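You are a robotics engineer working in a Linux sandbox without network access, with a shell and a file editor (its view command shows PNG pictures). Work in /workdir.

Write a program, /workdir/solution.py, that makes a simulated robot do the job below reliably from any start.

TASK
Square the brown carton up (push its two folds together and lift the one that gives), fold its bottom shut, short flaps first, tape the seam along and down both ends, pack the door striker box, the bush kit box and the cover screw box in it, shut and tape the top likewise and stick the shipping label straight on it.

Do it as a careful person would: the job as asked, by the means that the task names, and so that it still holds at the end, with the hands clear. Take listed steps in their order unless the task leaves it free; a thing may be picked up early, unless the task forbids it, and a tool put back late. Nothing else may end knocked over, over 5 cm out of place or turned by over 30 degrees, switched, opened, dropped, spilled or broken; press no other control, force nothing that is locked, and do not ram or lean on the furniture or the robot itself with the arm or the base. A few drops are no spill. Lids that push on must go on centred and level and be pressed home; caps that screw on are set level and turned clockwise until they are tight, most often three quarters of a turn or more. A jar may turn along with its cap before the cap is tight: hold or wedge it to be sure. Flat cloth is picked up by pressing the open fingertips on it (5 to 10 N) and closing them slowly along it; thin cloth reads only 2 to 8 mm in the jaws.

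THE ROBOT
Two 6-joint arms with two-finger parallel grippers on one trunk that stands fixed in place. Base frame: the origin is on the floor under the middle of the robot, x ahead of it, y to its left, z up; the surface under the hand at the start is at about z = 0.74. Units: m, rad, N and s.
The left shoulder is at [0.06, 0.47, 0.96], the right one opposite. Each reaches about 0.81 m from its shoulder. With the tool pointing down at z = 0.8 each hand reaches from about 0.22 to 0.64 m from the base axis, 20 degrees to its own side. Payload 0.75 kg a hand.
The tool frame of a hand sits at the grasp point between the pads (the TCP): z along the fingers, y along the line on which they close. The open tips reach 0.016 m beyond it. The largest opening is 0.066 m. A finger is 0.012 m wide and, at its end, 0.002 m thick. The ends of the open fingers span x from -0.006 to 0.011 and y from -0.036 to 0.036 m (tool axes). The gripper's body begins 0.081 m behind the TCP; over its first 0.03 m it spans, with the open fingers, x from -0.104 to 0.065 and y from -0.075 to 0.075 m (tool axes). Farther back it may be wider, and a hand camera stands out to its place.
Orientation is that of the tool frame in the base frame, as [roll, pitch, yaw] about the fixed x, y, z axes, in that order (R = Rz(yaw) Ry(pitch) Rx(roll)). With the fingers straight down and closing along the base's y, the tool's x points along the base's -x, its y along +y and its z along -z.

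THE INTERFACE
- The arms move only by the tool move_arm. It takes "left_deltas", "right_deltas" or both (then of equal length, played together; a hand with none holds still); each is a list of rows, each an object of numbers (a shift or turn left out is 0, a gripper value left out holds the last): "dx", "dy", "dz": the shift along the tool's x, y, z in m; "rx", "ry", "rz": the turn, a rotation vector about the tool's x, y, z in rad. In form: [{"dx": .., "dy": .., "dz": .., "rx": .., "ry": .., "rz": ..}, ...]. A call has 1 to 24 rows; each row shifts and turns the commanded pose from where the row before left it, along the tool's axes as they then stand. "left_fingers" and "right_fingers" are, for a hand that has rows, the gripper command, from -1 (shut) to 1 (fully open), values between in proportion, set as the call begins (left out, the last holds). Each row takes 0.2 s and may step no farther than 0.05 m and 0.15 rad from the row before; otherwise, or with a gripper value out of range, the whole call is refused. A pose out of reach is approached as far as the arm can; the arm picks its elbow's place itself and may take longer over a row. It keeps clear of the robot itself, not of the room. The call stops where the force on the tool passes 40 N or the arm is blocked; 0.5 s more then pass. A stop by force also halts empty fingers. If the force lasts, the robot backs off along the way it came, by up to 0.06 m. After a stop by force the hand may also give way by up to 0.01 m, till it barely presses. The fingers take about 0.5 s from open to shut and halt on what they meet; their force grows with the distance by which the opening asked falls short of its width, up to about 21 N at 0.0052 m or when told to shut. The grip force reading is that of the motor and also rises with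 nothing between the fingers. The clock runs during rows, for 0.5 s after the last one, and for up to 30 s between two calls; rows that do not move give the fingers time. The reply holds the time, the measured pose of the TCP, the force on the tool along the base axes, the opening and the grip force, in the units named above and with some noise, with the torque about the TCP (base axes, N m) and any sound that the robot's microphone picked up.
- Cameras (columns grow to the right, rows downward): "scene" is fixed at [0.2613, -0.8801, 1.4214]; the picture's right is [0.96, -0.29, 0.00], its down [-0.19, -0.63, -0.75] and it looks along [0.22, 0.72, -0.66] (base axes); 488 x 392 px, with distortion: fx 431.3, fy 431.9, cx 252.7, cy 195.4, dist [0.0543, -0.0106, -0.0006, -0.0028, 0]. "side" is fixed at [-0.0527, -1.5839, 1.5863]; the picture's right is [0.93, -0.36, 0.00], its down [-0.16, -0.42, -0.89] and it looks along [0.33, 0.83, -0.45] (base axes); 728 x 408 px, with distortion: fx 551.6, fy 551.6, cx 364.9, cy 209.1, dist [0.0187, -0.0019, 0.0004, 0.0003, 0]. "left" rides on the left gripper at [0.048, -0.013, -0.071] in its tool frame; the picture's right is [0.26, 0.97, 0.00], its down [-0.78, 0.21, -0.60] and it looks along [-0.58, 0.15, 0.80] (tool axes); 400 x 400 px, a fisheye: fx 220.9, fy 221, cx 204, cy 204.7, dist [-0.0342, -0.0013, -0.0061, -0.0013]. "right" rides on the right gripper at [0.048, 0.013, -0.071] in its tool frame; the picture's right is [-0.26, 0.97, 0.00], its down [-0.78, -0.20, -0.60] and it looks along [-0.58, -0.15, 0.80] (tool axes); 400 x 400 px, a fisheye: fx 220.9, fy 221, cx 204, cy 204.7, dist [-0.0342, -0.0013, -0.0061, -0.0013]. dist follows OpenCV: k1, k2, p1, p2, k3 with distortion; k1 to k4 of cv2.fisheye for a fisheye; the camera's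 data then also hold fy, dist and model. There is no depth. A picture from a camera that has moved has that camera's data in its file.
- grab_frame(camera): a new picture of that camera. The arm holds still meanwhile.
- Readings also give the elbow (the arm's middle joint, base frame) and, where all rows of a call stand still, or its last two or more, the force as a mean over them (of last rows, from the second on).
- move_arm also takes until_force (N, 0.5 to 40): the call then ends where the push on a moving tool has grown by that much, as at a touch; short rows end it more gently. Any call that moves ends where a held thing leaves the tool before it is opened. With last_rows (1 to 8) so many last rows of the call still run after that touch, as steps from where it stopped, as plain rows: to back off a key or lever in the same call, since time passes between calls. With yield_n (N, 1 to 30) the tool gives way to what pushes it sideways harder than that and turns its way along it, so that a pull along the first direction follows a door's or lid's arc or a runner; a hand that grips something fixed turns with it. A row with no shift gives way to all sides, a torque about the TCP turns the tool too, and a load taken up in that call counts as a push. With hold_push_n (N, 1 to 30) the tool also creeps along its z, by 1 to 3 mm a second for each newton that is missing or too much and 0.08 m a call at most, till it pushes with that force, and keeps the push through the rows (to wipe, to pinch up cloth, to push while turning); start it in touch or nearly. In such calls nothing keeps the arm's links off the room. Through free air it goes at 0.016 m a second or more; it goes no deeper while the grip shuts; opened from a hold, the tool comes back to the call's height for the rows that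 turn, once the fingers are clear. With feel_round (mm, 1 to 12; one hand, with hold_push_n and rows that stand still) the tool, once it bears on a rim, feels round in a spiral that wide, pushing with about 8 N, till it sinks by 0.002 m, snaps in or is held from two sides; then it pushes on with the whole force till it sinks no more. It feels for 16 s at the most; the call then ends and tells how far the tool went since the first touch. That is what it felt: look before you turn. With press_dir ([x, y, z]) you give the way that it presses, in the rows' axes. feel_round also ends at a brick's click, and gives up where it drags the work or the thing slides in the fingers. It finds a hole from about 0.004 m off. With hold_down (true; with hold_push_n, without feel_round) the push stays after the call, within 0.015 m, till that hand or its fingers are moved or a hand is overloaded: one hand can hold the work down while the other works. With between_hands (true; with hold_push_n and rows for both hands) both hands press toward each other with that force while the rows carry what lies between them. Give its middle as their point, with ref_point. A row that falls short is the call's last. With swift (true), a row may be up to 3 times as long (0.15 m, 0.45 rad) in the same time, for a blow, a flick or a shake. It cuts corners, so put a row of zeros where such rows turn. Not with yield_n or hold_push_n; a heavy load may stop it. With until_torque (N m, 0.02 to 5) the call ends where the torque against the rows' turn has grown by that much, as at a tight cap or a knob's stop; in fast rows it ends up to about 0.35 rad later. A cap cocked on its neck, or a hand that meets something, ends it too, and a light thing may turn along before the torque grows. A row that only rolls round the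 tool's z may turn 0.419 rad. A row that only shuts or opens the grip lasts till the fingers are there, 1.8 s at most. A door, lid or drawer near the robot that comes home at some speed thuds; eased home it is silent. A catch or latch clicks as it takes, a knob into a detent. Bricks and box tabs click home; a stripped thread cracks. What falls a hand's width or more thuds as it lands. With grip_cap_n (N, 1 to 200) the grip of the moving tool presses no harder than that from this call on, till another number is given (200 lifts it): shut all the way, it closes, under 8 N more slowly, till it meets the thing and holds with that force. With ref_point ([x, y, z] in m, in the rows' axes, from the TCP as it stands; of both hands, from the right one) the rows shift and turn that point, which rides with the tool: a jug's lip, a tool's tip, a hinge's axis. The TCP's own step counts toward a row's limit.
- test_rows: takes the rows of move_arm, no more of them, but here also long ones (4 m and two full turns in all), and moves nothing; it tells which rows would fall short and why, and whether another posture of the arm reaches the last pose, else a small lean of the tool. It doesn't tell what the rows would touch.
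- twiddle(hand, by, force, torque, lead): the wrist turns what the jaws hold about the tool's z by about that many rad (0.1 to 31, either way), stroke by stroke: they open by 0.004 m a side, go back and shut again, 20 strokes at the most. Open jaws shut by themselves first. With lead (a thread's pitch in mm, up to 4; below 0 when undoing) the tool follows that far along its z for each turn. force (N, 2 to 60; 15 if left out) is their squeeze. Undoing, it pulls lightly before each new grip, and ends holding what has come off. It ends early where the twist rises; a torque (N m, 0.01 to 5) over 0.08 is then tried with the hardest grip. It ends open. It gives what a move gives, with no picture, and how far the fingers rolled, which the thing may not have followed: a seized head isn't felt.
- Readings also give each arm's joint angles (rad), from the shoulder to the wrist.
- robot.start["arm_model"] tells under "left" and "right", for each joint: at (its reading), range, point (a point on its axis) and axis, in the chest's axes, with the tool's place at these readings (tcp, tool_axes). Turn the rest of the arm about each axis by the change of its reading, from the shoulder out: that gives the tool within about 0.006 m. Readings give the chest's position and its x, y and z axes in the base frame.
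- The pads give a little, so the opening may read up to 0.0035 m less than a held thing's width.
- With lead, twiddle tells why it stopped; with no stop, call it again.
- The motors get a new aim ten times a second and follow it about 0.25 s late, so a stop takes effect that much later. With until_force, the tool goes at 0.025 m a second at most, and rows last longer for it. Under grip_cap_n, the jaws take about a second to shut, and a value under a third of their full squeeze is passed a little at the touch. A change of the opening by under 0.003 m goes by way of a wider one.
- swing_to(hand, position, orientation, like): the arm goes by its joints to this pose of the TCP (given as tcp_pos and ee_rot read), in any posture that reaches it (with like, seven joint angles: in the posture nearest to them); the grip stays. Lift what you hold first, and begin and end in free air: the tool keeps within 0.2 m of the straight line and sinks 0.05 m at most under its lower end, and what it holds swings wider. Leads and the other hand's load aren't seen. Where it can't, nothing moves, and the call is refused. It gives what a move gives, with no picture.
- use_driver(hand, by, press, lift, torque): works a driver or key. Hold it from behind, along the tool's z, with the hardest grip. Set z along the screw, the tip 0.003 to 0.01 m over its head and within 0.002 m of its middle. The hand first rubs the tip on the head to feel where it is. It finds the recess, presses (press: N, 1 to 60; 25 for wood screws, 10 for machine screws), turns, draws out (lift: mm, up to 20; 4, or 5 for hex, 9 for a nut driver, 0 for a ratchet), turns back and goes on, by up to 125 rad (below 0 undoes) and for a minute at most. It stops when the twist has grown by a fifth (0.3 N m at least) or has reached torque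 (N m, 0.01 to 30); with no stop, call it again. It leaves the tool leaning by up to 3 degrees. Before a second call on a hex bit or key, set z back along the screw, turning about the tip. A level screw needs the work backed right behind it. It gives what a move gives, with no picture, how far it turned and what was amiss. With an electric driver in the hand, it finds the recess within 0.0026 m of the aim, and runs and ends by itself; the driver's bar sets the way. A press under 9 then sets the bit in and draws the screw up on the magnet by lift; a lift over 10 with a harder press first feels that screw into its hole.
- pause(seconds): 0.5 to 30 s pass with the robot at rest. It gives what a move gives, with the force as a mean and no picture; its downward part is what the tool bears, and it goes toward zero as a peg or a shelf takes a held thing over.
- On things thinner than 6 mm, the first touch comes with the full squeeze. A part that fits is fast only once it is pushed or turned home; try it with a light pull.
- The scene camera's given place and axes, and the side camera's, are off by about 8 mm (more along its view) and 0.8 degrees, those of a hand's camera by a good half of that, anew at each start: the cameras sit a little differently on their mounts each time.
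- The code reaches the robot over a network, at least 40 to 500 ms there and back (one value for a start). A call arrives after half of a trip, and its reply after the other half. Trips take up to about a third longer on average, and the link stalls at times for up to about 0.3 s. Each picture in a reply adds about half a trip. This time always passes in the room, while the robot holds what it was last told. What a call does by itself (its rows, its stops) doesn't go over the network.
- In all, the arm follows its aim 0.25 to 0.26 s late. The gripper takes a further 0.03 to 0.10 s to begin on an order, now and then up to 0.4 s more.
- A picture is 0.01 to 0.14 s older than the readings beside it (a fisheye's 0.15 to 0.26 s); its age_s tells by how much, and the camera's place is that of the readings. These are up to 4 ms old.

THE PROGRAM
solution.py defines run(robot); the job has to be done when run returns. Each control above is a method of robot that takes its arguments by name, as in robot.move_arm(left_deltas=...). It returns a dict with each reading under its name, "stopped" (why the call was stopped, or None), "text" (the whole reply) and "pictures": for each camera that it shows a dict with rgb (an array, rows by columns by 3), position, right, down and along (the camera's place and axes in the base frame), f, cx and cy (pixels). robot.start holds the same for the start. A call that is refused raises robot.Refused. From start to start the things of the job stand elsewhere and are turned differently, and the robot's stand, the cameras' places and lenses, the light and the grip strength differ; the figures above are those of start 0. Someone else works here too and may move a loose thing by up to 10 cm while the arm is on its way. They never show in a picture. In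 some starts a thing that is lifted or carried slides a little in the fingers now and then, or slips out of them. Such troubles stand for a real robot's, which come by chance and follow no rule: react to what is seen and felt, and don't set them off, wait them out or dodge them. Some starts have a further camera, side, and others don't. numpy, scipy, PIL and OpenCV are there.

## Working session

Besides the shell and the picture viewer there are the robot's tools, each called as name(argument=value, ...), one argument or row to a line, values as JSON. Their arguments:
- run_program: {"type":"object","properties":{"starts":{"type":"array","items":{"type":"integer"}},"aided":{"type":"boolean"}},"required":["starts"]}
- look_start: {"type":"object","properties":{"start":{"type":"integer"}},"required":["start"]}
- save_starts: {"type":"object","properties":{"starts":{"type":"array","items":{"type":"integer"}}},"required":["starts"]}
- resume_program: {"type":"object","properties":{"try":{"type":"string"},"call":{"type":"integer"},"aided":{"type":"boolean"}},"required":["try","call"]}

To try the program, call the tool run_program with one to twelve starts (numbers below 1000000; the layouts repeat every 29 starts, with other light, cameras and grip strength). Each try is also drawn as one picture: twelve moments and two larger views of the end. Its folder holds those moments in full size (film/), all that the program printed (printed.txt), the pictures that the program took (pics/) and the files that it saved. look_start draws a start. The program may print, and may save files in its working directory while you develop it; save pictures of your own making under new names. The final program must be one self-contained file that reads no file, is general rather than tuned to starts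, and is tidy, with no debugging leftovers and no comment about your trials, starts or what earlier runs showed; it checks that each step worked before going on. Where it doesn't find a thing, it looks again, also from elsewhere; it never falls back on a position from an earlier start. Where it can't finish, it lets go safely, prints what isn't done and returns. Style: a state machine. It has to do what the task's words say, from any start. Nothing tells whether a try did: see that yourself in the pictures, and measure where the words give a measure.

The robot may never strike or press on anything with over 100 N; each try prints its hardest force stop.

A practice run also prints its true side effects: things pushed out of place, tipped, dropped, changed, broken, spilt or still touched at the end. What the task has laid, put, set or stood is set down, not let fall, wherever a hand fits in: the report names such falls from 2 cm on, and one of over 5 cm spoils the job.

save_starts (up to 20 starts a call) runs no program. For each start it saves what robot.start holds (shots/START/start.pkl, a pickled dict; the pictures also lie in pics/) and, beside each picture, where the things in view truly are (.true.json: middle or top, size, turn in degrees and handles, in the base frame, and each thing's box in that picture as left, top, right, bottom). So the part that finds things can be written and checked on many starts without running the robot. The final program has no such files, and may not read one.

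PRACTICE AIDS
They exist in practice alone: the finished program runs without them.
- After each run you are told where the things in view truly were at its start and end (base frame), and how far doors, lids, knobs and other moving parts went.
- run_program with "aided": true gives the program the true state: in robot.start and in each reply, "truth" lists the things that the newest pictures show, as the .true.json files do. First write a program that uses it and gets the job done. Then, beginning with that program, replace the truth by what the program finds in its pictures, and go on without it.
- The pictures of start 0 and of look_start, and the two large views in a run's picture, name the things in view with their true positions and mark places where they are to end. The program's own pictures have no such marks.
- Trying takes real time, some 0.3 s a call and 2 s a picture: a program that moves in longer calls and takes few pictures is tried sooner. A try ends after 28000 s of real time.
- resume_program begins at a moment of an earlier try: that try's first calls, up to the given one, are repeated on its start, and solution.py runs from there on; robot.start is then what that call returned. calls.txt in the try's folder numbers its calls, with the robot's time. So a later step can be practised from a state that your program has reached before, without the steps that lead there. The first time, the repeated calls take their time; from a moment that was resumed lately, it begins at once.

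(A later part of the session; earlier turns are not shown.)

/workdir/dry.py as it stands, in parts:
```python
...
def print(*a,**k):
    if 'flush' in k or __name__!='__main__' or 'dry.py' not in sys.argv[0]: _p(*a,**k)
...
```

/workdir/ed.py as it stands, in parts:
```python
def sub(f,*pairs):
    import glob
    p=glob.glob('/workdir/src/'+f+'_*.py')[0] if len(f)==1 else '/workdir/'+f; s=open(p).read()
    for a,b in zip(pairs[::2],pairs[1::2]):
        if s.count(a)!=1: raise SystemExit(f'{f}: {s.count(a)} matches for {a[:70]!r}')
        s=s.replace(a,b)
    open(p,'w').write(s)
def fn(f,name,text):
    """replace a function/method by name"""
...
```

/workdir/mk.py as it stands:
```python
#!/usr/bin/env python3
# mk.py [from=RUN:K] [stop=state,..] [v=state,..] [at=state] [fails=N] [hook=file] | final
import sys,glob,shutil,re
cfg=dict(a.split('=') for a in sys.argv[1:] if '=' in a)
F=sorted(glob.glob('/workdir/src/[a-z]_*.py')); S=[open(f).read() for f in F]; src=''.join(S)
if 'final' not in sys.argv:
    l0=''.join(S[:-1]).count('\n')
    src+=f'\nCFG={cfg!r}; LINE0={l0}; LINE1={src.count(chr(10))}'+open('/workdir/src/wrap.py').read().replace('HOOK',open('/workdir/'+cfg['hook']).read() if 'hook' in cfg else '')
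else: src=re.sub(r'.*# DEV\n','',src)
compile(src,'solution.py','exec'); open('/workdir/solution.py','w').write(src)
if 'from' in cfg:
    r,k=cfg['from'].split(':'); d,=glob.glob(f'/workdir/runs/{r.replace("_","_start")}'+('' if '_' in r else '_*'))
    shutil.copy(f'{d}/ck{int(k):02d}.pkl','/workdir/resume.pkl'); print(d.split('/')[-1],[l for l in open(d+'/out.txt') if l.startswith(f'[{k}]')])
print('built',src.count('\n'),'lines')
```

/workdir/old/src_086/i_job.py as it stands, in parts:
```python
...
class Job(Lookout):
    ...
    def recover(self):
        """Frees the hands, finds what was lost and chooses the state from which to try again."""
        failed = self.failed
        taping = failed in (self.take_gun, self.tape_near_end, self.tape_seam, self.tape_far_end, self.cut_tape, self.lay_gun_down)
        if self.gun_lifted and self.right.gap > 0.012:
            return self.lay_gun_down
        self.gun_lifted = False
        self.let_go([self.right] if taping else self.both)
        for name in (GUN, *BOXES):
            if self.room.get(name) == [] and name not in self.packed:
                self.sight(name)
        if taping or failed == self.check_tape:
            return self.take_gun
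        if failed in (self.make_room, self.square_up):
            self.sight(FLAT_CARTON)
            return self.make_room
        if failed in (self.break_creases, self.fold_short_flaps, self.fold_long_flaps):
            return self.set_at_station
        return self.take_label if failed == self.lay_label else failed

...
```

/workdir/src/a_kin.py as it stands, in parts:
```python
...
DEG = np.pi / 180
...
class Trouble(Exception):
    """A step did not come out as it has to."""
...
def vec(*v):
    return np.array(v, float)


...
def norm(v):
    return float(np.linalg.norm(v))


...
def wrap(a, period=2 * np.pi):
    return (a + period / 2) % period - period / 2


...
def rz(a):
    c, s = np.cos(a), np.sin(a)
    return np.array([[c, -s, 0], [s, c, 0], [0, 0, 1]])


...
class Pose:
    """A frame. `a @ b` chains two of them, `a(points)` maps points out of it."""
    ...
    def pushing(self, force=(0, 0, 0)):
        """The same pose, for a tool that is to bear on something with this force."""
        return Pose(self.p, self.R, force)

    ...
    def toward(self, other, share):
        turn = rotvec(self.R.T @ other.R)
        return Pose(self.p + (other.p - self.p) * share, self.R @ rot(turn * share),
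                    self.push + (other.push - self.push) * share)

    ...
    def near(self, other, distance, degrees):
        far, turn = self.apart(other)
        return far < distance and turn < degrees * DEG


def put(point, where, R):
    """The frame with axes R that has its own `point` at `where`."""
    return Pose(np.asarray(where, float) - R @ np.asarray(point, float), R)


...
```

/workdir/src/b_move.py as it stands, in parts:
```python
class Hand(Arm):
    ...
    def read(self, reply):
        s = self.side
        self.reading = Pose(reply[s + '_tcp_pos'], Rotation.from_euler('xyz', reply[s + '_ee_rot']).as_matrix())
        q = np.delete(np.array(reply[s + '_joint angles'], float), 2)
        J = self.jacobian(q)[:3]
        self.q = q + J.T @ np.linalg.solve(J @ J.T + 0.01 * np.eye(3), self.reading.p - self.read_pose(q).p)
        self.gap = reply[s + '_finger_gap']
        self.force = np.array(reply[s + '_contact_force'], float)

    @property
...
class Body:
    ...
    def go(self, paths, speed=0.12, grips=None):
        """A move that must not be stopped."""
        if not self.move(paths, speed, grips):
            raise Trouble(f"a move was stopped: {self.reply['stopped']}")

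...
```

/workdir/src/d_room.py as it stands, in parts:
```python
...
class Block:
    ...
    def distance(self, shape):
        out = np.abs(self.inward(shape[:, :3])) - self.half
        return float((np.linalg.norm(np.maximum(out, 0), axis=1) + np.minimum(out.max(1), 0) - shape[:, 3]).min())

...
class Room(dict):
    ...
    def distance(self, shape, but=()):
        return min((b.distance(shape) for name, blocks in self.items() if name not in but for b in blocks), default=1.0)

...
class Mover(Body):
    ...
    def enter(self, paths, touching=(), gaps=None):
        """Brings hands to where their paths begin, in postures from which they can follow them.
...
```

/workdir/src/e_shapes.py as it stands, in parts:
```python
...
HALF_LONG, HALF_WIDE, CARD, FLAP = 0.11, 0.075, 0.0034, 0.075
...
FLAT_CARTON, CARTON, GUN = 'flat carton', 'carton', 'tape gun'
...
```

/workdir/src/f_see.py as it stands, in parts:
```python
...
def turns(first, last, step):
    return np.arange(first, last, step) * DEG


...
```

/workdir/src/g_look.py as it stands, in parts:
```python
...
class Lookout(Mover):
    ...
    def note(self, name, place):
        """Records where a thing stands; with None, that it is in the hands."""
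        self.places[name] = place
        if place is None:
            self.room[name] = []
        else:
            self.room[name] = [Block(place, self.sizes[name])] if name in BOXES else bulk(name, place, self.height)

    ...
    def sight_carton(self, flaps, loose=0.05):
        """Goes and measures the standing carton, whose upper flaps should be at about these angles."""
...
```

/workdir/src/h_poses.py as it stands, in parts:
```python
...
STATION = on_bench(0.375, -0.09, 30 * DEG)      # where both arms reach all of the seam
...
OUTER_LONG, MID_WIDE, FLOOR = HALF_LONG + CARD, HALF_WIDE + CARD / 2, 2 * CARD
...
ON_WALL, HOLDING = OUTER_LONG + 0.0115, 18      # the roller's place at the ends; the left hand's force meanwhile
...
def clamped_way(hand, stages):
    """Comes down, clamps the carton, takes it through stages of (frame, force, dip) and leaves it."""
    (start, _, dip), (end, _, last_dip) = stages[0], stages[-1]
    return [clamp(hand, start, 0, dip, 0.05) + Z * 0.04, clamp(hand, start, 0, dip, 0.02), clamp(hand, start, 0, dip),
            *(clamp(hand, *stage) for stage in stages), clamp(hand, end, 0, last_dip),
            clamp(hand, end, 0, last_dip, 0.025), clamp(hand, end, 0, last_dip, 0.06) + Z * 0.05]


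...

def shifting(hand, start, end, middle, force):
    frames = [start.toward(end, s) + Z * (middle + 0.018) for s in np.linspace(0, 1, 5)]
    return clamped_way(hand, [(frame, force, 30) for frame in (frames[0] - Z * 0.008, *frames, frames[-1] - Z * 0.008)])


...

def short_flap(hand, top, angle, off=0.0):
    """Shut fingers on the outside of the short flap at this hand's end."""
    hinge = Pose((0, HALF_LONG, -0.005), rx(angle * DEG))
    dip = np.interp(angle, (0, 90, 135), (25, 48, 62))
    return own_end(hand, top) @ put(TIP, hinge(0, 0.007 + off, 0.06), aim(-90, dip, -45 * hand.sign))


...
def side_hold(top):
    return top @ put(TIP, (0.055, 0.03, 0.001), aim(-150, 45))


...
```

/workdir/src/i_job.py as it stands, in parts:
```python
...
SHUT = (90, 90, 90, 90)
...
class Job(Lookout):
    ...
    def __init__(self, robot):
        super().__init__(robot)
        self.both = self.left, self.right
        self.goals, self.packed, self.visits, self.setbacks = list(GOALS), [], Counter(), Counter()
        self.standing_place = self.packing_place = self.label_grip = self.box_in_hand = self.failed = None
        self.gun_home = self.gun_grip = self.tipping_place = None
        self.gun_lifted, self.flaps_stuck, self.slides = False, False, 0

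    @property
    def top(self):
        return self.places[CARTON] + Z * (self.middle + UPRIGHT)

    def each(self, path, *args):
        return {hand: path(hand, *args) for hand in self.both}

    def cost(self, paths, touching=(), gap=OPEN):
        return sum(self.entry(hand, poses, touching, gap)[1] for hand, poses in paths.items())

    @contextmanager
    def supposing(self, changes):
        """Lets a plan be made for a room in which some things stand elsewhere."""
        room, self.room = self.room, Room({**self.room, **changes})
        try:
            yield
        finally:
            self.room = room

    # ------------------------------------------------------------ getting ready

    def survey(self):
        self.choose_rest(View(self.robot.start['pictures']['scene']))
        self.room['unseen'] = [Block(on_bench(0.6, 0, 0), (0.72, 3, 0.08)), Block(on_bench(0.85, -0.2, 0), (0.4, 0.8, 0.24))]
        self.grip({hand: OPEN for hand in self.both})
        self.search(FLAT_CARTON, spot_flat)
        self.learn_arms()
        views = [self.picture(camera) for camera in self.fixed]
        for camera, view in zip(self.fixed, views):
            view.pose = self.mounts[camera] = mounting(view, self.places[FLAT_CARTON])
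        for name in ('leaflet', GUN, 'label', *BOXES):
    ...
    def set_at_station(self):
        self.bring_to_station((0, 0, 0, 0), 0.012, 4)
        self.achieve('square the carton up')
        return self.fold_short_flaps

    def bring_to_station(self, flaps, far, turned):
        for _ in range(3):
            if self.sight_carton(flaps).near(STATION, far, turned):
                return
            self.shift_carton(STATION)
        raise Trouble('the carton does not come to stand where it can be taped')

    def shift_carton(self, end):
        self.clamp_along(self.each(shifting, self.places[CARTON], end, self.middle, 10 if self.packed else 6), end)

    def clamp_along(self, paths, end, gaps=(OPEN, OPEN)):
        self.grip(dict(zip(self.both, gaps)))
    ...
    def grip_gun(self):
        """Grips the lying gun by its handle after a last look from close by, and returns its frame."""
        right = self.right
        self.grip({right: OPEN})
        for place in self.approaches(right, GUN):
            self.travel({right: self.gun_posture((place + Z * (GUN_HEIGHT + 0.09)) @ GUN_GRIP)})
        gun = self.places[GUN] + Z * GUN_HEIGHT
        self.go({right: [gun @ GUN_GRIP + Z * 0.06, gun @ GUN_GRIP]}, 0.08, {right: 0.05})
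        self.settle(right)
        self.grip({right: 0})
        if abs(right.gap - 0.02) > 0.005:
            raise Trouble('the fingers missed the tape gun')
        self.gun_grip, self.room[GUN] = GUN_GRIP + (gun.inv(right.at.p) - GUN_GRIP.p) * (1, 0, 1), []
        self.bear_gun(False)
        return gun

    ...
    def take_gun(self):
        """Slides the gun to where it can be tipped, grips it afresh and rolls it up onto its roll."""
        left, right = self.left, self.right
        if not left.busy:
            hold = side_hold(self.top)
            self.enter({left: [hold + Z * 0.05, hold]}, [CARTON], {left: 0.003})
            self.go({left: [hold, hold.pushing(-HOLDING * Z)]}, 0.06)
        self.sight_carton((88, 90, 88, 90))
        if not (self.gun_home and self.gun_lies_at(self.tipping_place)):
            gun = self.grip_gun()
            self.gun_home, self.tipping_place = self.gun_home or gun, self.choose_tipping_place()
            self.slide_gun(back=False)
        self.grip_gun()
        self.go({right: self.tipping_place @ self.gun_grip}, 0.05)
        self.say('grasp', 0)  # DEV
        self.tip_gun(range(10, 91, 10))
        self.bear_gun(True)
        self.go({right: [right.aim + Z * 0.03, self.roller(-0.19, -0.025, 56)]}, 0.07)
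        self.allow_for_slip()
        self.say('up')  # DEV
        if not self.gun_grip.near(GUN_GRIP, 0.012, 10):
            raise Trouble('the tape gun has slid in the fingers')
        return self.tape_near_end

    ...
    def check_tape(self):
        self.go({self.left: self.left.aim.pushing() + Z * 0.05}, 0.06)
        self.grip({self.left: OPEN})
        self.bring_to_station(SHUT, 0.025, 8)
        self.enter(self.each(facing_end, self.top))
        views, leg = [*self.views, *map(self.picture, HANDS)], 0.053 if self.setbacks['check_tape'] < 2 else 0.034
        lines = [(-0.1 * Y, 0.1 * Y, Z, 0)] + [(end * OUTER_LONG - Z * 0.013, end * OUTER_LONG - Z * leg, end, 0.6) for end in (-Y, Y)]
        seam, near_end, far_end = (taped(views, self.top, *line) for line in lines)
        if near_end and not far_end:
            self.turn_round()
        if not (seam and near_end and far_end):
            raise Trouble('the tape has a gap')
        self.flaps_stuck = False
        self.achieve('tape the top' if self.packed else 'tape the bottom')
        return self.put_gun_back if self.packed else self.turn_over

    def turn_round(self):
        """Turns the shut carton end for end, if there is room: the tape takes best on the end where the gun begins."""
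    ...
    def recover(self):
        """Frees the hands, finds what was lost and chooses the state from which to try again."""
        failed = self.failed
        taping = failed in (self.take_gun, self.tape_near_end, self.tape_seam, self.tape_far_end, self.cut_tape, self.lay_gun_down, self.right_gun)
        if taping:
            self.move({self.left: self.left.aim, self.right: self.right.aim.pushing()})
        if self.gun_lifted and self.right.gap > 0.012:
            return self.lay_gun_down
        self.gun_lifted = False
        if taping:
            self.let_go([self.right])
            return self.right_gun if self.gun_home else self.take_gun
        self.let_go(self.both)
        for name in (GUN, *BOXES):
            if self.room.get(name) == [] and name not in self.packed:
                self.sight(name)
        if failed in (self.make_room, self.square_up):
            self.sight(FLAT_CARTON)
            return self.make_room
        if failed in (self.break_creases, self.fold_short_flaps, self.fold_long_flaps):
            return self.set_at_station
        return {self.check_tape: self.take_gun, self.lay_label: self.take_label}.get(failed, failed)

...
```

```bash
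cd /workdir; export OMP_NUM_THREADS=1 OPENBLAS_NUM_THREADS=1; cat ed.py; python3 - <<'E'
from ed import *
s=open('src/h_poses.py').read()
a=s.index('def shifting('); b=s.index('def short_flap(')
s=s[:a]+'''def shifting(hand, start, end, middle, force, reach=OUTER_LONG, dip=30, share=1.0):
    """Fingers on a wall, `reach` from the carton's axis, take the carton along just clear of the bench.
    The hand makes a share of the carton's turn."""
    side, places = -hand.sign * Y, (start.toward(end, s) + Z * (middle + 0.018) for s in np.linspace(0, 1, round(4 / share) + 1))
    frames = [put(side * OUTER_LONG, place(side * reach), rz(place.yaw * share)) for place in places]
    return clamped_way(hand, [(frame, force, dip) for frame in (frames[0] - Z * 0.008, *frames, frames[-1] - Z * 0.008)])


'''+s[b:]
open('src/h_poses.py','w').write(s)
fn('i','bring_to_station','''    def bring_to_station(self, flaps, far, turned):
        for _ in range(7):
            place = self.sight_carton(flaps)
            if place.near(STATION, far, turned):
                return
            if -25 * DEG < place.yaw < 38 * DEG:
                self.shift_carton(STATION)
            else:
                self.spin_carton(wrap(STATION.yaw - place.yaw))
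        raise Trouble('the carton does not come to stand where it can be taped')
''')
fn('i','shift_carton','''    @property
    def squeeze(self):
        return 10 if self.packed else 6

    def shift_carton(self, end):
        self.clamp_along(self.each(shifting, self.places[CARTON], end, self.middle, self.squeeze), end)

    def spin_carton(self, wanted):
        """Makes as much of a turn as the hands can, with shut fingers on whichever two walls let them go farthest."""
        def cost(spot):
            return norm(spot - STATION.p) - 10 * min(self.room.distance(np.array([[*spot, 0.145]]), ['bench', CARTON]), 0)

        place, strokes = self.places[CARTON], []
        for quarter, reach in zip(turns(0, 360, 90), (OUTER_LONG, HALF_WIDE + CARD) * 2):
            start = place @ Pose(R=rz(quarter))
            if -28 * DEG < start.yaw < 80 * DEG:
                turn = np.clip(start.yaw + wanted, -25 * DEG, 78 * DEG) - start.yaw
                strokes.append((abs(wanted - turn), turn, start, reach))
        _, turn, start, reach = min(strokes, key=first)
        spot = min((STATION.p - vec(x, y, 0) for x in (0, 0.015) for y in (0, 0.02, 0.04, 0.06)), key=cost)
        paths = self.each(shifting, start, Pose(spot, rz(turn) @ start.R), self.middle, self.squeeze, reach, 55, 0.5)
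        self.clamp_along(paths, Pose(spot, rz(turn) @ place.R), (0, 0))
''')
sub('i','''        left, right = self.left, self.right
        if not left.busy:
            hold = side_hold(self.top)
            self.enter({left: [hold + Z * 0.05, hold]}, [CARTON], {left: 0.003})
            self.go({left: [hold, hold.pushing(-HOLDING * Z)]}, 0.06)
        self.sight_carton((88''','''        right = self.right
        self.sight_carton((88''',
"0.053 if self.setbacks['check_tape'] < 2","0.053 if self.visits['tape_again'] < 2",
'''        if near_end and not far_end:
            self.turn_round()
        if not (seam and near_end and far_end):
            raise Trouble('the tape has a gap')
''','''        if near_end and not far_end:        # the ends change places: the tape takes best where the gun begins
            self.note(CARTON, self.places[CARTON] @ Pose(R=rz(np.pi)))
        if not (seam and near_end and far_end):
            print('check_tape: the tape has a gap')
            return self.tape_again if self.visits['tape_again'] < 5 else self.give_up
''')
fn('i','turn_round','''    def tape_again(self):
        self.bring_to_station(SHUT, 0.015, 4)
        hold = side_hold(self.top)
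        self.enter({self.left: [hold + Z * 0.05, hold]}, [CARTON], {self.left: 0.003})
        self.go({self.left: [hold, hold.pushing(-HOLDING * Z)]}, 0.06)
        return self.take_gun
''')
E
./mk.py from=110_68:39 fails=3 limit=1500; grep -n "\[39\]" runs/110_start68/out.txt
```

```text
def sub(f,*pairs):
    import glob
    p=glob.glob('/workdir/src/'+f+'_*.py')[0] if len(f)==1 else '/workdir/'+f; s=open(p).read()
    for a,b in zip(pairs[::2],pairs[1::2]):
        if s.count(a)!=1: raise SystemExit(f'{f}: {s.count(a)} matches for {a[:70]!r}')
        s=s.replace(a,b)
    open(p,'w').write(s)
def fn(f,name,text):
    """replace a function/method by name"""
    import glob,re
    p=glob.glob('/workdir/src/'+f+'_*.py')[0]; L=open(p).read().split('\n')
    idx=[i for i,l in enumerate(L) if re.match(r'(    )?def '+name+r'\(',l)]
    if len(idx)!=1: raise SystemExit(f'{name}: {len(idx)} defs')
    i=idx[0]; ind=len(L[i])-len(L[i].lstrip()); k=i+1
    while k<len(L) and (not L[k].strip() or len(L[k])-len(L[k].lstrip())>ind): k+=1
    while not L[k-1].strip(): k-=1
    new=text.strip('\n').split('\n') if text.strip() else []
    if not new: k+=1 if ind else 2
    open(p,'w').write('\n'.join(L[:i]+new+L[k:]))
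110_start68 ['[39] check_tape #688 t1098 r1326\n']
built 2626 lines
184:[39] check_tape #688 t1098 r1326
```

```bash
cd /workdir; python3 - <<'E'
from ed import *
sub('i',"return {self.check_tape: self.take_gun, self.lay_label: self.take_label}.get(failed, failed)","return self.take_label if failed == self.lay_label else failed",
"""        taping = failed in (self.take_gun, self.tape_near_end, self.tape_seam, self.tape_far_end, self.cut_tape, self.lay_gun_down, self.right_gun)
""","""        taping = failed in (self.take_gun, self.tape_near_end, self.tape_seam, self.tape_far_end, self.cut_tape,
                            self.lay_gun_down, self.right_gun)
""")
E
./mk.py from=110_68:39 fails=3 limit=1500
```

```text
110_start68 ['[39] check_tape #688 t1098 r1326\n']
built 2627 lines
```

resume_program(
  try="110_start68",
  call=688,
  aided=true,
)

```text
start 68: the program ran to its end; ended at 1459 s after 248 calls; force stops 0; side effects: none; picture: runs/111_start68/film.png
truly, at the start (base frame, m): brown carton middle [0.377, -0.143, 0.742], turned -95.0 degrees; door striker box middle [0.345, 0.22, 0.761], turned -132.0 degrees; brown carton inside top [0.333, -0.139, 0.818], turned -95.0 degrees; bush kit box middle [0.414, 0.053, 0.758], turned 33.0 degrees; cover screw box middle [0.561, 0.041, 0.755], turned -4.0 degrees; shipping label middle [0.648, 0.117, 0.815], turned -89.0 degrees; brown carton left wall middle [0.38, -0.108, 0.748], turned to 2.0 degrees (shut 90.0, open 0.0); brown carton left top flap middle [0.465, -0.115, 0.748], turned to 0.0 degrees (shut 90.0, open 0.0); brown carton front top flap middle [0.466, -0.15, 0.742], turned to 0.0 degrees (shut 90.0, open 0.0); brown carton left bottom flap middle [0.295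, -0.101, 0.748], turned to 0.0 degrees (shut 90.0, open 0.0); brown carton front bottom flap middle [0.289, -0.136, 0.742], turned to 0.0 degrees (shut 90.0, open 0.0); brown carton back wall middle [0.365, -0.292, 0.751], turned to 178.0 degrees (shut 90.0, open 0.0); brown carton back top flap middle [0.453, -0.3, 0.751], turned to 0.0 degrees (shut 90.0, open 0.0); brown carton back bottom flap middle [0.276, -0.285, 0.751], turned to 0.0 degrees (shut 90.0, open 0.0); brown carton right wall middle [0.362, -0.328, 0.744], turned to 2.0 degrees (shut 90.0, open 0.0); brown carton right top flap middle [0.447, -0.335, 0.744], turned to -0.0 degrees (shut 90.0, open 0.0)
truly, at the end (base frame, m): brown carton middle [0.303, -0.131, 0.792], turned 119.0 degrees; door striker box middle [0.33, -0.039, 0.768], turned -151.0 degrees; brown carton inside top [0.37, -0.094, 0.748], turned 119.0 degrees; bush kit box middle [0.379, -0.163, 0.765], turned -150.0 degrees; cover screw box middle [0.343, -0.104, 0.758], turned -150.0 degrees; shipping label middle [0.4, -0.069, 0.845], turned -153.0 degrees; brown carton left top flap middle [0.403, -0.157, 0.839], turned to 89.8 degrees (shut 90.0, open 0.0); brown carton front top flap middle [0.336, -0.113, 0.843], turned to 89.8 degrees (shut 90.0, open 0.0); brown carton left wall middle [0.423, -0.189, 0.792], turned to 87.7 degrees (shut 90.0, open 0.0); brown carton back top flap middle [0.401, -0.07, 0.843], turned to 90.1 degrees (shut 90.0, open 0.0); red tape gun middle [0.482, -0.521, 0.769], turned 10.0 degrees
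truly, parts that move: brown carton left wall turns from 90 (shut) to 0 (open) degrees: 2 at the start, 2 to 129.8 on the way, 87.7 at the end; brown carton left top flap turns from 90 (shut) to 0 (open) degrees: 0 at the start, 0 to 124 on the way, 89.8 at the end; brown carton front top flap turns from 90 (shut) to 0 (open) degrees: 0 at the start, -0.7 to 90.3 on the way, 89.8 at the end; brown carton left bottom flap turns from 90 (shut) to 0 (open) degrees: 0 at the start, 0 to 126.8 on the way, 89.7 at the end; brown carton front bottom flap turns from 90 (shut) to 0 (open) degrees: 0 at the start, -1.5 to 90.3 on the way, 90 at the end; brown carton back wall turns from 90 (shut) to 0 (open) degrees: 178 at the start, 50.2 to 178 on the way, 92.3 at the end; brown carton back top flap turns from 90 (shut) to 0 (open) degrees: 0 at the start, -0.8 to 90.3 on the way, 90.1 at the end; brown carton back bottom flap turns from 90 (shut) to 0 (open) degrees: 0 at the start, -1.4 to 90.3 on the way, 90 at the end
```

```bash
cd /workdir; cut -c1-130 runs/111_start68/out.txt | grep -v "measure\|in hand"
```

```text
[39] check_tape #688 t1098 r0
  #697 carton True (375,-88) 27.5 op87 (90,90,90,90) | T yaw-62 tilt90 bbf=90 btf=89.8 fbf=90 ftf=90.3 in[0.375,-0.088,0.748] lbf=
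   taped 21 53 58
   taped 21 25 28
   taped 21 2 49
check_tape: the tape has a gap
[40] tape_again #704 t1119 r15
  #712 carton True (375,-89) -151.8 op88 (90,90,91,90) | T yaw-62 tilt90 btf=89.8 fbf=90 ftf=90.3 in[0.375,-0.088,0.748] lbf=89.7 
  #728 carton True (406,-100) 160.3 op88 (90,90,90,90) | T yaw-110 tilt90 bbf=90 btf=89.8 ftf=90.2 in[0.409,-0.099,0.748] lbf=89.7
  #742 carton True (383,-95) 75.0 op88 (90,90,90,90) | T yaw165 tilt90 bbf=90 btf=89.7 fbf=90 ftf=90.2 in[0.387,-0.097,0.748] ltf=
  #756 carton True (354,-105) 36.4 op87 (90,90,90,90) | T yaw126 tilt90 btf=89.7 fbf=90 ftf=90.2 in[0.357,-0.109,0.748] lbf=89.7 l
  #774 carton True (375,-88) 28.7 op88 (91,90,90,90) | T yaw118 tilt90 bbf=89.9 btf=89.6 ftf=90.2 in[0.378,-0.093,0.748] lbf=89.7 
[41] take_gun #777 t1224 r89
  #781 carton True (375,-88) 28.3 op87 (88,90,88,90) | T yaw118 tilt90 bbf=90 btf=89.6 fbf=90 ftf=90.2 in[0.378,-0.093,0.748] lbf=
   grasp   (-32,-469,-76)  F(8,-5,-2) g21.8 
   up      (0,-187,-26) true(-3,-186,-24) rot(0,-1,0) F(-3,2,-1) g21.8 
[42] tape_near_end #796 t1251 r116
   roll    (-1,-124,-49) true(-3,-124,-49) rot(1,-1,1) F(3,-3,-10) g21.8  rip
   roll    (1,-120,-1) true(-3,-123,-24) rot(-1,-1,8) F(-2,-2,-1) g23.4  rip rip
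   roll    (1,-124,-1) true(9,-124,-5) rot(-1,3,2) F(2,-6,-2) g23.4  rip rip rip
   roll    (0,-126,-1) true(9,-128,-6) rot(0,3,2) F(-2,1,-2) g23.5  rip rip rip
[43] tape_seam #809 t1263 r130
   land    (-5,-90,8) true(-11,-86,13) rot(1,-2,-1) F(1,0,3) g21.8 
   roll    (-4,1,8) true(-5,3,12) rot(3,-2,0) F(-4,-3,3) g21.8  rip, rip, rip
   roll    (-4,105,8) true(-6,107,12) rot(2,-1,0) F(-3,-4,3) g21.8  rip, rip, rip
[44] tape_far_end #819 t1281 r150
   round   (0,131,-5) true(-4,136,-2) rot(0,-2,0) F(-5,-9,-2) g21.8 
   roll    (2,122,-12) true(-2,130,-16) rot(1,-2,-2) F(4,10,-8) g22.3  rip
   roll    (2,115,-29) true(-1,130,-45) rot(1,-2,-6) F(5,13,-7) g23.2 
   roll    (6,108,-29) true(3,131,-57) rot(1,-2,-11) F(3,9,-8) g24.2 
   roll    (7,103,-29) true(4,131,-62) rot(1,-3,-13) F(4,12,-7) g25.0 
   roll    (2,97,-51) true(-4,131,-83) rot(1,-3,-14) F(4,10,-9) g25.3 
[45] cut_tape #837 t1299 r171
   roll    (7,108,-52) true(3,154,-68) rot(1,-3,-14) F(4,6,-8) g25.4 
   roll    (11,109,-50) true(6,157,-63) rot(1,-3,-14) F(5,7,-6) g25.4 
   roll    (1,149,-45) true(-5,191,-58) rot(-1,-2,-13) F(-4,-6,-3) g25.1 
  #844 L643 r(251,141,976)e(0,0,1)F(1,-9,-2)g25.1 l(415,-26,858)e(3,1,3)F(-2,3,15)g2.5 heard: snap
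   roll    (0,177,-44) true(-3,221,-57) rot(2,-2,-13) F(-3,-8,-2) g25.1  snap
   roll    (0,189,-44) true(-3,231,-57) rot(1,-2,-13) F(-4,-7,-3) g25.1  snap
[46] lay_gun_down #847 t1308 r182
[47] check_tape #857 t1331 r205
  #866 carton True (375,-88) 28.2 op87 (90,90,90,90) | T yaw119 tilt90 bbf=90 btf=89.9 fbf=90 ftf=89.9 in[0.378,-0.093,0.748] ltf=
   taped 21 52 58
   taped 21 27 30
   taped 21 44 50
[48] put_gun_back #873 t1351 r217
[49] make_room_for_label #890 t1376 r230
[50] take_label #890 t1376 r231
[51] lay_label #900 t1398 r243
   label 0.9787234042553191 [94] [ 0.0004 -0.0019  0.0001  0.0297  0.0139  0.0146]
[52] press_label #913 t1424 r265
  #933 carton True (367,-89) 28.8 op88 (90,90,91,90) | T yaw119 tilt90 bbf=90 btf=90.1 ftf=89.8 in[0.37,-0.094,0.748] lbf=89.7 ltf
   stuck 1.0 (0.0018593283229914003, 0.03430061731199) {'name': 'shipping label', 'centre': [0.4, -0.069, 0.845], 'size': [0.064, 
END t1459 r289 left: 0
```

```bash
cd /workdir; export OMP_NUM_THREADS=1 OPENBLAS_NUM_THREADS=1; grep -n "self.errors\|self.force" src/[a-i]_*.py; python3 - <<'E'
from ed import *
sub('b',"        self.force = np.array(reply[s + '_contact_force'], float)\n","        self.force = np.array(reply[s + '_contact_force'], float)  # DEV\n")
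E
./lint.py; cat sum.sh
```

```text
src/a_kin.py:156:        self.errors = e.copy()
src/b_move.py:25:        self.force = np.array(reply[s + '_contact_force'], float)
undefined set()
unused {'__add__', '__call__', '_', '__matmul__', '__sub__'}
unread attrs {'errors'}
unknown self attrs {'items'}
unused local passing_places {'_zone'}
long [(1457, 141)] trailing []
#!/bin/bash
# sum.sh RUN : one block per start: troubles, last state, end
for d in runs/$1_*; do echo "== ${d#runs/} $(grep '^\[' $d/out.txt | grep -v trouble | tail -1) $(grep ^END $d/out.txt)"; grep -E '^[a-zA-Z_]+: |^   at |stopped|thud|REFUSED' $d/out.txt | cut -c1-${2:-170} | head -${3:-8}; done
```

```bash
cd /workdir; export OMP_NUM_THREADS=1 OPENBLAS_NUM_THREADS=1; sed -i 's/^        self.errors = e.copy()$/        self.errors = e.copy()  # DEV/' src/a_kin.py; awk 'length>140 && !/# DEV/ {print FILENAME": "$0}' src/[a-i]_*.py; ./mk.py fails=8 limit=3000
```

```text
src/h_poses.py:     return [[place @ grip, *(place @ grip @ Pose(R=rz(s * a)) + up for a in turns(0, 181, 90)), place @ grip @ Pose(R=rz(np.pi)) + Z * 0.006]
built 2627 lines
```

run_program(
  starts=[174,175,176,177,178,179,180,181,182,183,184,185],
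  aided=true,
)

```text
start 174: the program ran to its end; ended at 1217 s after 646 calls; force stops 0; side effects: none; picture: runs/112_start174/film.png
truly, at the start (base frame, m): brown carton middle [0.421, -0.168, 0.742], turned -70.0 degrees; door striker box middle [0.302, 0.037, 0.761], turned -89.0 degrees; brown carton inside top [0.379, -0.183, 0.818], turned -70.0 degrees; bush kit box middle [0.442, 0.157, 0.758], turned 55.0 degrees; cover screw box middle [0.448, 0.008, 0.755], turned 100.0 degrees; shipping label middle [0.594, -0.036, 0.815], turned -75.0 degrees; brown carton front bottom flap middle [0.337, -0.198, 0.742], turned to 0.0 degrees (shut 90.0, open 0.0); brown carton left bottom flap middle [0.329, -0.164, 0.748], turned to 0.0 degrees (shut 90.0, open 0.0); brown carton back bottom flap middle [0.387, -0.339, 0.751], turned to 0.0 degrees (shut 90.0, open 0.0); brown carton left wall middle [0.409, -0.135, 0.748], turned to 2.0 degrees (shut 90.0, open 0.0); brown carton back wall middle [0.471, -0.31, 0.751], turned to 178.0 degrees (shut 90.0, open 0.0); brown carton right bottom flap middle [0.402, -0.371, 0.744], turned to -0.0 degrees (shut 90.0, open 0.0); brown carton right wall middle [0.483, -0.343, 0.744], turned to 2.0 degrees (shut 90.0, open 0.0); brown carton left top flap middle [0.489, -0.107, 0.748], turned to 0.0 degrees (shut 90.0, open 0.0); brown carton front top flap middle [0.504, -0.139, 0.742], turned to 0.0 degrees (shut 90.0, open 0.0); brown carton back top flap middle [0.555, -0.28, 0.751], turned to 0.0 degrees (shut 90.0, open 0.0)
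truly, at the end (base frame, m): brown carton middle [0.431, -0.048, 0.792], turned -57.0 degrees; door striker box middle [0.414, -0.139, 0.768], turned 33.0 degrees; brown carton inside top [0.366, -0.09, 0.748], turned -57.0 degrees; bush kit box middle [0.356, -0.02, 0.765], turned -146.0 degrees; cover screw box middle [0.394, -0.076, 0.758], turned -148.0 degrees; shipping label middle [0.4, -0.07, 0.845], turned -148.0 degrees
truly, parts that move: brown carton front bottom flap turns from 90 (shut) to 0 (open) degrees: 0 at the start, -0.4 to 90.3 on the way, 90 at the end; brown carton left bottom flap turns from 90 (shut) to 0 (open) degrees: 0 at the start, 0 to 126.1 on the way, 89.7 at the end; brown carton back bottom flap turns from 90 (shut) to 0 (open) degrees: 0 at the start, -0.2 to 90.3 on the way, 90 at the end; brown carton left wall turns from 90 (shut) to 0 (open) degrees: 2 at the start, 2 to 129.3 on the way, 88.1 at the end; brown carton back wall turns from 90 (shut) to 0 (open) degrees: 178 at the start, 50.7 to 178 on the way, 91.9 at the end; brown carton right bottom flap turns from 90 (shut) to 0 (open) degrees: -0 at the start, -0 to 127.2 on the way, 89.7 at the end; brown carton right wall turns from 90 (shut) to 0 (open) degrees: 2 at the start, 2 to 129.3 on the way, 88.1 at the end; brown carton left top flap turns from 90 (shut) to 0 (open) degrees: 0 at the start, 0 to 124.5 on the way, 90 at the end

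start 175: the program ran to its end; ended at 1096 s after 694 calls; force stops 0; side effects: none; picture: runs/112_start175/film.png
truly, at the start (base frame, m): door striker box middle [0.307, 0.004, 0.761], turned 104.0 degrees; brown carton inside top [0.434, -0.171, 0.818], turned -74.0 degrees; bush kit box middle [0.451, 0.019, 0.758], turned -63.0 degrees; cover screw box middle [0.493, 0.157, 0.755], turned -55.0 degrees; shipping label middle [0.63, 0.077, 0.815], turned -60.0 degrees; brown carton left bottom flap middle [0.386, -0.148, 0.748], turned to 0.0 degrees (shut 90.0, open 0.0); brown carton front bottom flap middle [0.391, -0.183, 0.742], turned to 0.0 degrees (shut 90.0, open 0.0); brown carton left wall middle [0.467, -0.125, 0.748], turned to 2.0 degrees (shut 90.0, open 0.0); brown carton back bottom flap middle [0.432, -0.327, 0.751], turned to 0.0 degrees (shut 90.0, open 0.0); brown carton right bottom flap middle [0.445, -0.36, 0.744], turned to -0.0 degrees (shut 90.0, open 0.0); brown carton back wall middle [0.517, -0.303, 0.751], turned to 178.0 degrees (shut 90.0, open 0.0); brown carton left top flap middle [0.549, -0.102, 0.748], turned to 0.0 degrees (shut 90.0, open 0.0); brown carton front top flap middle [0.562, -0.135, 0.742], turned to 0.0 degrees (shut 90.0, open 0.0); brown carton right wall middle [0.527, -0.337, 0.744], turned to 2.0 degrees (shut 90.0, open 0.0); brown carton back top flap middle [0.603, -0.279, 0.751], turned to 0.0 degrees (shut 90.0, open 0.0)
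truly, at the end (base frame, m): brown carton middle [0.438, -0.044, 0.792], turned -57.0 degrees; door striker box middle [0.419, -0.134, 0.768], turned -149.0 degrees; brown carton inside top [0.373, -0.085, 0.748], turned -57.0 degrees; bush kit box middle [0.364, -0.016, 0.765], turned 36.0 degrees; cover screw box middle [0.401, -0.066, 0.758], turned -145.0 degrees; shipping label middle [0.403, -0.061, 0.845], turned -150.0 degrees
truly, parts that move: brown carton left bottom flap turns from 90 (shut) to 0 (open) degrees: 0 at the start, 0 to 127 on the way, 89.7 at the end; brown carton front bottom flap turns from 90 (shut) to 0 (open) degrees: 0 at the start, 0 to 90.3 on the way, 90 at the end; brown carton left wall turns from 90 (shut) to 0 (open) degrees: 2 at the start, 2 to 128.9 on the way, 89.9 at the end; brown carton back bottom flap turns from 90 (shut) to 0 (open) degrees: 0 at the start, 0 to 90.3 on the way, 90 at the end; brown carton right bottom flap turns from 90 (shut) to 0 (open) degrees: -0 at the start, -0 to 127.1 on the way, 89.7 at the end; brown carton back wall turns from 90 (shut) to 0 (open) degrees: 178 at the start, 51.1 to 178 on the way, 90.1 at the end; brown carton left top flap turns from 90 (shut) to 0 (open) degrees: 0 at the start, 0 to 124.2 on the way, 90 at the end; brown carton front top flap turns from 90 (shut) to 0 (open) degrees: 0 at the start, -0.5 to 90.3 on the way, 90.3 at the end

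start 176: the program ran to its end; ended at 1334 s after 880 calls; force stops 0; side effects: none; picture: runs/112_start176/film.png
truly, at the start (base frame, m): brown carton middle [0.352, -0.196, 0.742], turned -97.0 degrees; door striker box middle [0.319, 0.141, 0.761], turned 40.0 degrees; brown carton inside top [0.307, -0.191, 0.818], turned -97.0 degrees; bush kit box middle [0.297, 0.02, 0.758], turned 54.0 degrees; cover screw box middle [0.431, 0.047, 0.755], turned -76.0 degrees; shipping label middle [0.579, 0.089, 0.815], turned -100.0 degrees; brown carton back top flap middle [0.421, -0.356, 0.751], turned to 0.0 degrees (shut 90.0, open 0.0); brown carton front top flap middle [0.44, -0.208, 0.742], turned to 0.0 degrees (shut 90.0, open 0.0); brown carton back wall middle [0.333, -0.345, 0.751], turned to 178.0 degrees (shut 90.0, open 0.0); brown carton left top flap middle [0.44, -0.172, 0.748], turned to 0.0 degrees (shut 90.0, open 0.0); brown carton left wall middle [0.356, -0.161, 0.748], turned to 2.0 degrees (shut 90.0, open 0.0); brown carton right top flap middle [0.412, -0.391, 0.744], turned to -0.0 degrees (shut 90.0, open 0.0); brown carton left bottom flap middle [0.272, -0.151, 0.748], turned to 0.0 degrees (shut 90.0, open 0.0); brown carton right wall middle [0.328, -0.38, 0.744], turned to 2.0 degrees (shut 90.0, open 0.0); brown carton back bottom flap middle [0.244, -0.334, 0.751], turned to 0.0 degrees (shut 90.0, open 0.0); brown carton front bottom flap middle [0.264, -0.185, 0.742], turned to 0.0 degrees (shut 90.0, open 0.0)
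truly, at the end (base frame, m): brown carton middle [0.304, -0.127, 0.792], turned 120.0 degrees; door striker box middle [0.332, -0.038, 0.768], turned 30.0 degrees; brown carton inside top [0.37, -0.089, 0.748], turned 120.0 degrees; bush kit box middle [0.376, -0.159, 0.765], turned 30.0 degrees; cover screw box middle [0.345, -0.104, 0.758], turned 30.0 degrees; shipping label middle [0.4, -0.065, 0.845], turned -151.0 degrees; brown carton left top flap middle [0.405, -0.151, 0.839], turned to 89.8 degrees (shut 90.0, open 0.0); brown carton front top flap middle [0.337, -0.108, 0.843], turned to 89.8 degrees (shut 90.0, open 0.0); brown carton left wall middle [0.425, -0.184, 0.792], turned to 88.2 degrees (shut 90.0, open 0.0); red tape gun middle [0.439, -0.568, 0.769], turned 10.0 degrees; brown carton back top flap middle [0.401, -0.066, 0.843], turned to 90.1 degrees (shut 90.0, open 0.0)
truly, parts that move: brown carton back top flap turns from 90 (shut) to 0 (open) degrees: 0 at the start, -1 to 90.3 on the way, 90.1 at the end; brown carton front top flap turns from 90 (shut) to 0 (open) degrees: 0 at the start, -0.4 to 90.3 on the way, 89.8 at the end; brown carton back wall turns from 90 (shut) to 0 (open) degrees: 178 at the start, 49 to 178 on the way, 91.8 at the end; brown carton left top flap turns from 90 (shut) to 0 (open) degrees: 0 at the start, 0 to 123.3 on the way, 89.8 at the end; brown carton left wall turns from 90 (shut) to 0 (open) degrees: 2 at the start, 2 to 131 on the way, 88.2 at the end; brown carton right top flap turns from 90 (shut) to 0 (open) degrees: -0 at the start, -0 to 128 on the way, 89.8 at the end; brown carton left bottom flap turns from 90 (shut) to 0 (open) degrees: 0 at the start, 0 to 127.2 on the way, 89.7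 at the end; brown carton right wall turns from 90 (shut) to 0 (open) degrees: 2 at the start, 2 to 131 on the way, 88.2 at the end

start 177: the program ran to its end; ended at 1103 s after 655 calls; force stops 0; side effects: none; picture: runs/112_start177/film.png
truly, at the start (base frame, m): brown carton middle [0.35, -0.185, 0.742], turned -99.0 degrees; door striker box middle [0.355, 0.272, 0.761], turned 19.0 degrees; brown carton inside top [0.306, -0.177, 0.818], turned -99.0 degrees; bush kit box middle [0.442, 0.128, 0.758], turned -56.0 degrees; cover screw box middle [0.325, 0.024, 0.755], turned -62.0 degrees; shipping label middle [0.552, 0.192, 0.815], turned -113.0 degrees; brown carton left wall middle [0.356, -0.15, 0.748], turned to 2.0 degrees (shut 90.0, open 0.0); brown carton front top flap middle [0.438, -0.199, 0.742], turned to 0.0 degrees (shut 90.0, open 0.0); brown carton left top flap middle [0.44, -0.164, 0.748], turned to 0.0 degrees (shut 90.0, open 0.0); brown carton back wall middle [0.326, -0.333, 0.751], turned to 178.0 degrees (shut 90.0, open 0.0); brown carton front bottom flap middle [0.262, -0.17, 0.742], turned to 0.0 degrees (shut 90.0, open 0.0); brown carton left bottom flap middle [0.272, -0.136, 0.748], turned to 0.0 degrees (shut 90.0, open 0.0); brown carton back top flap middle [0.413, -0.347, 0.751], turned to 0.0 degrees (shut 90.0, open 0.0); brown carton back bottom flap middle [0.238, -0.318, 0.751], turned to 0.0 degrees (shut 90.0, open 0.0); label feeder middle [0.582, 0.179, 0.777], turned -113.0 degrees; red tape gun middle [0.434, -0.516, 0.769], turned 10.0 degrees
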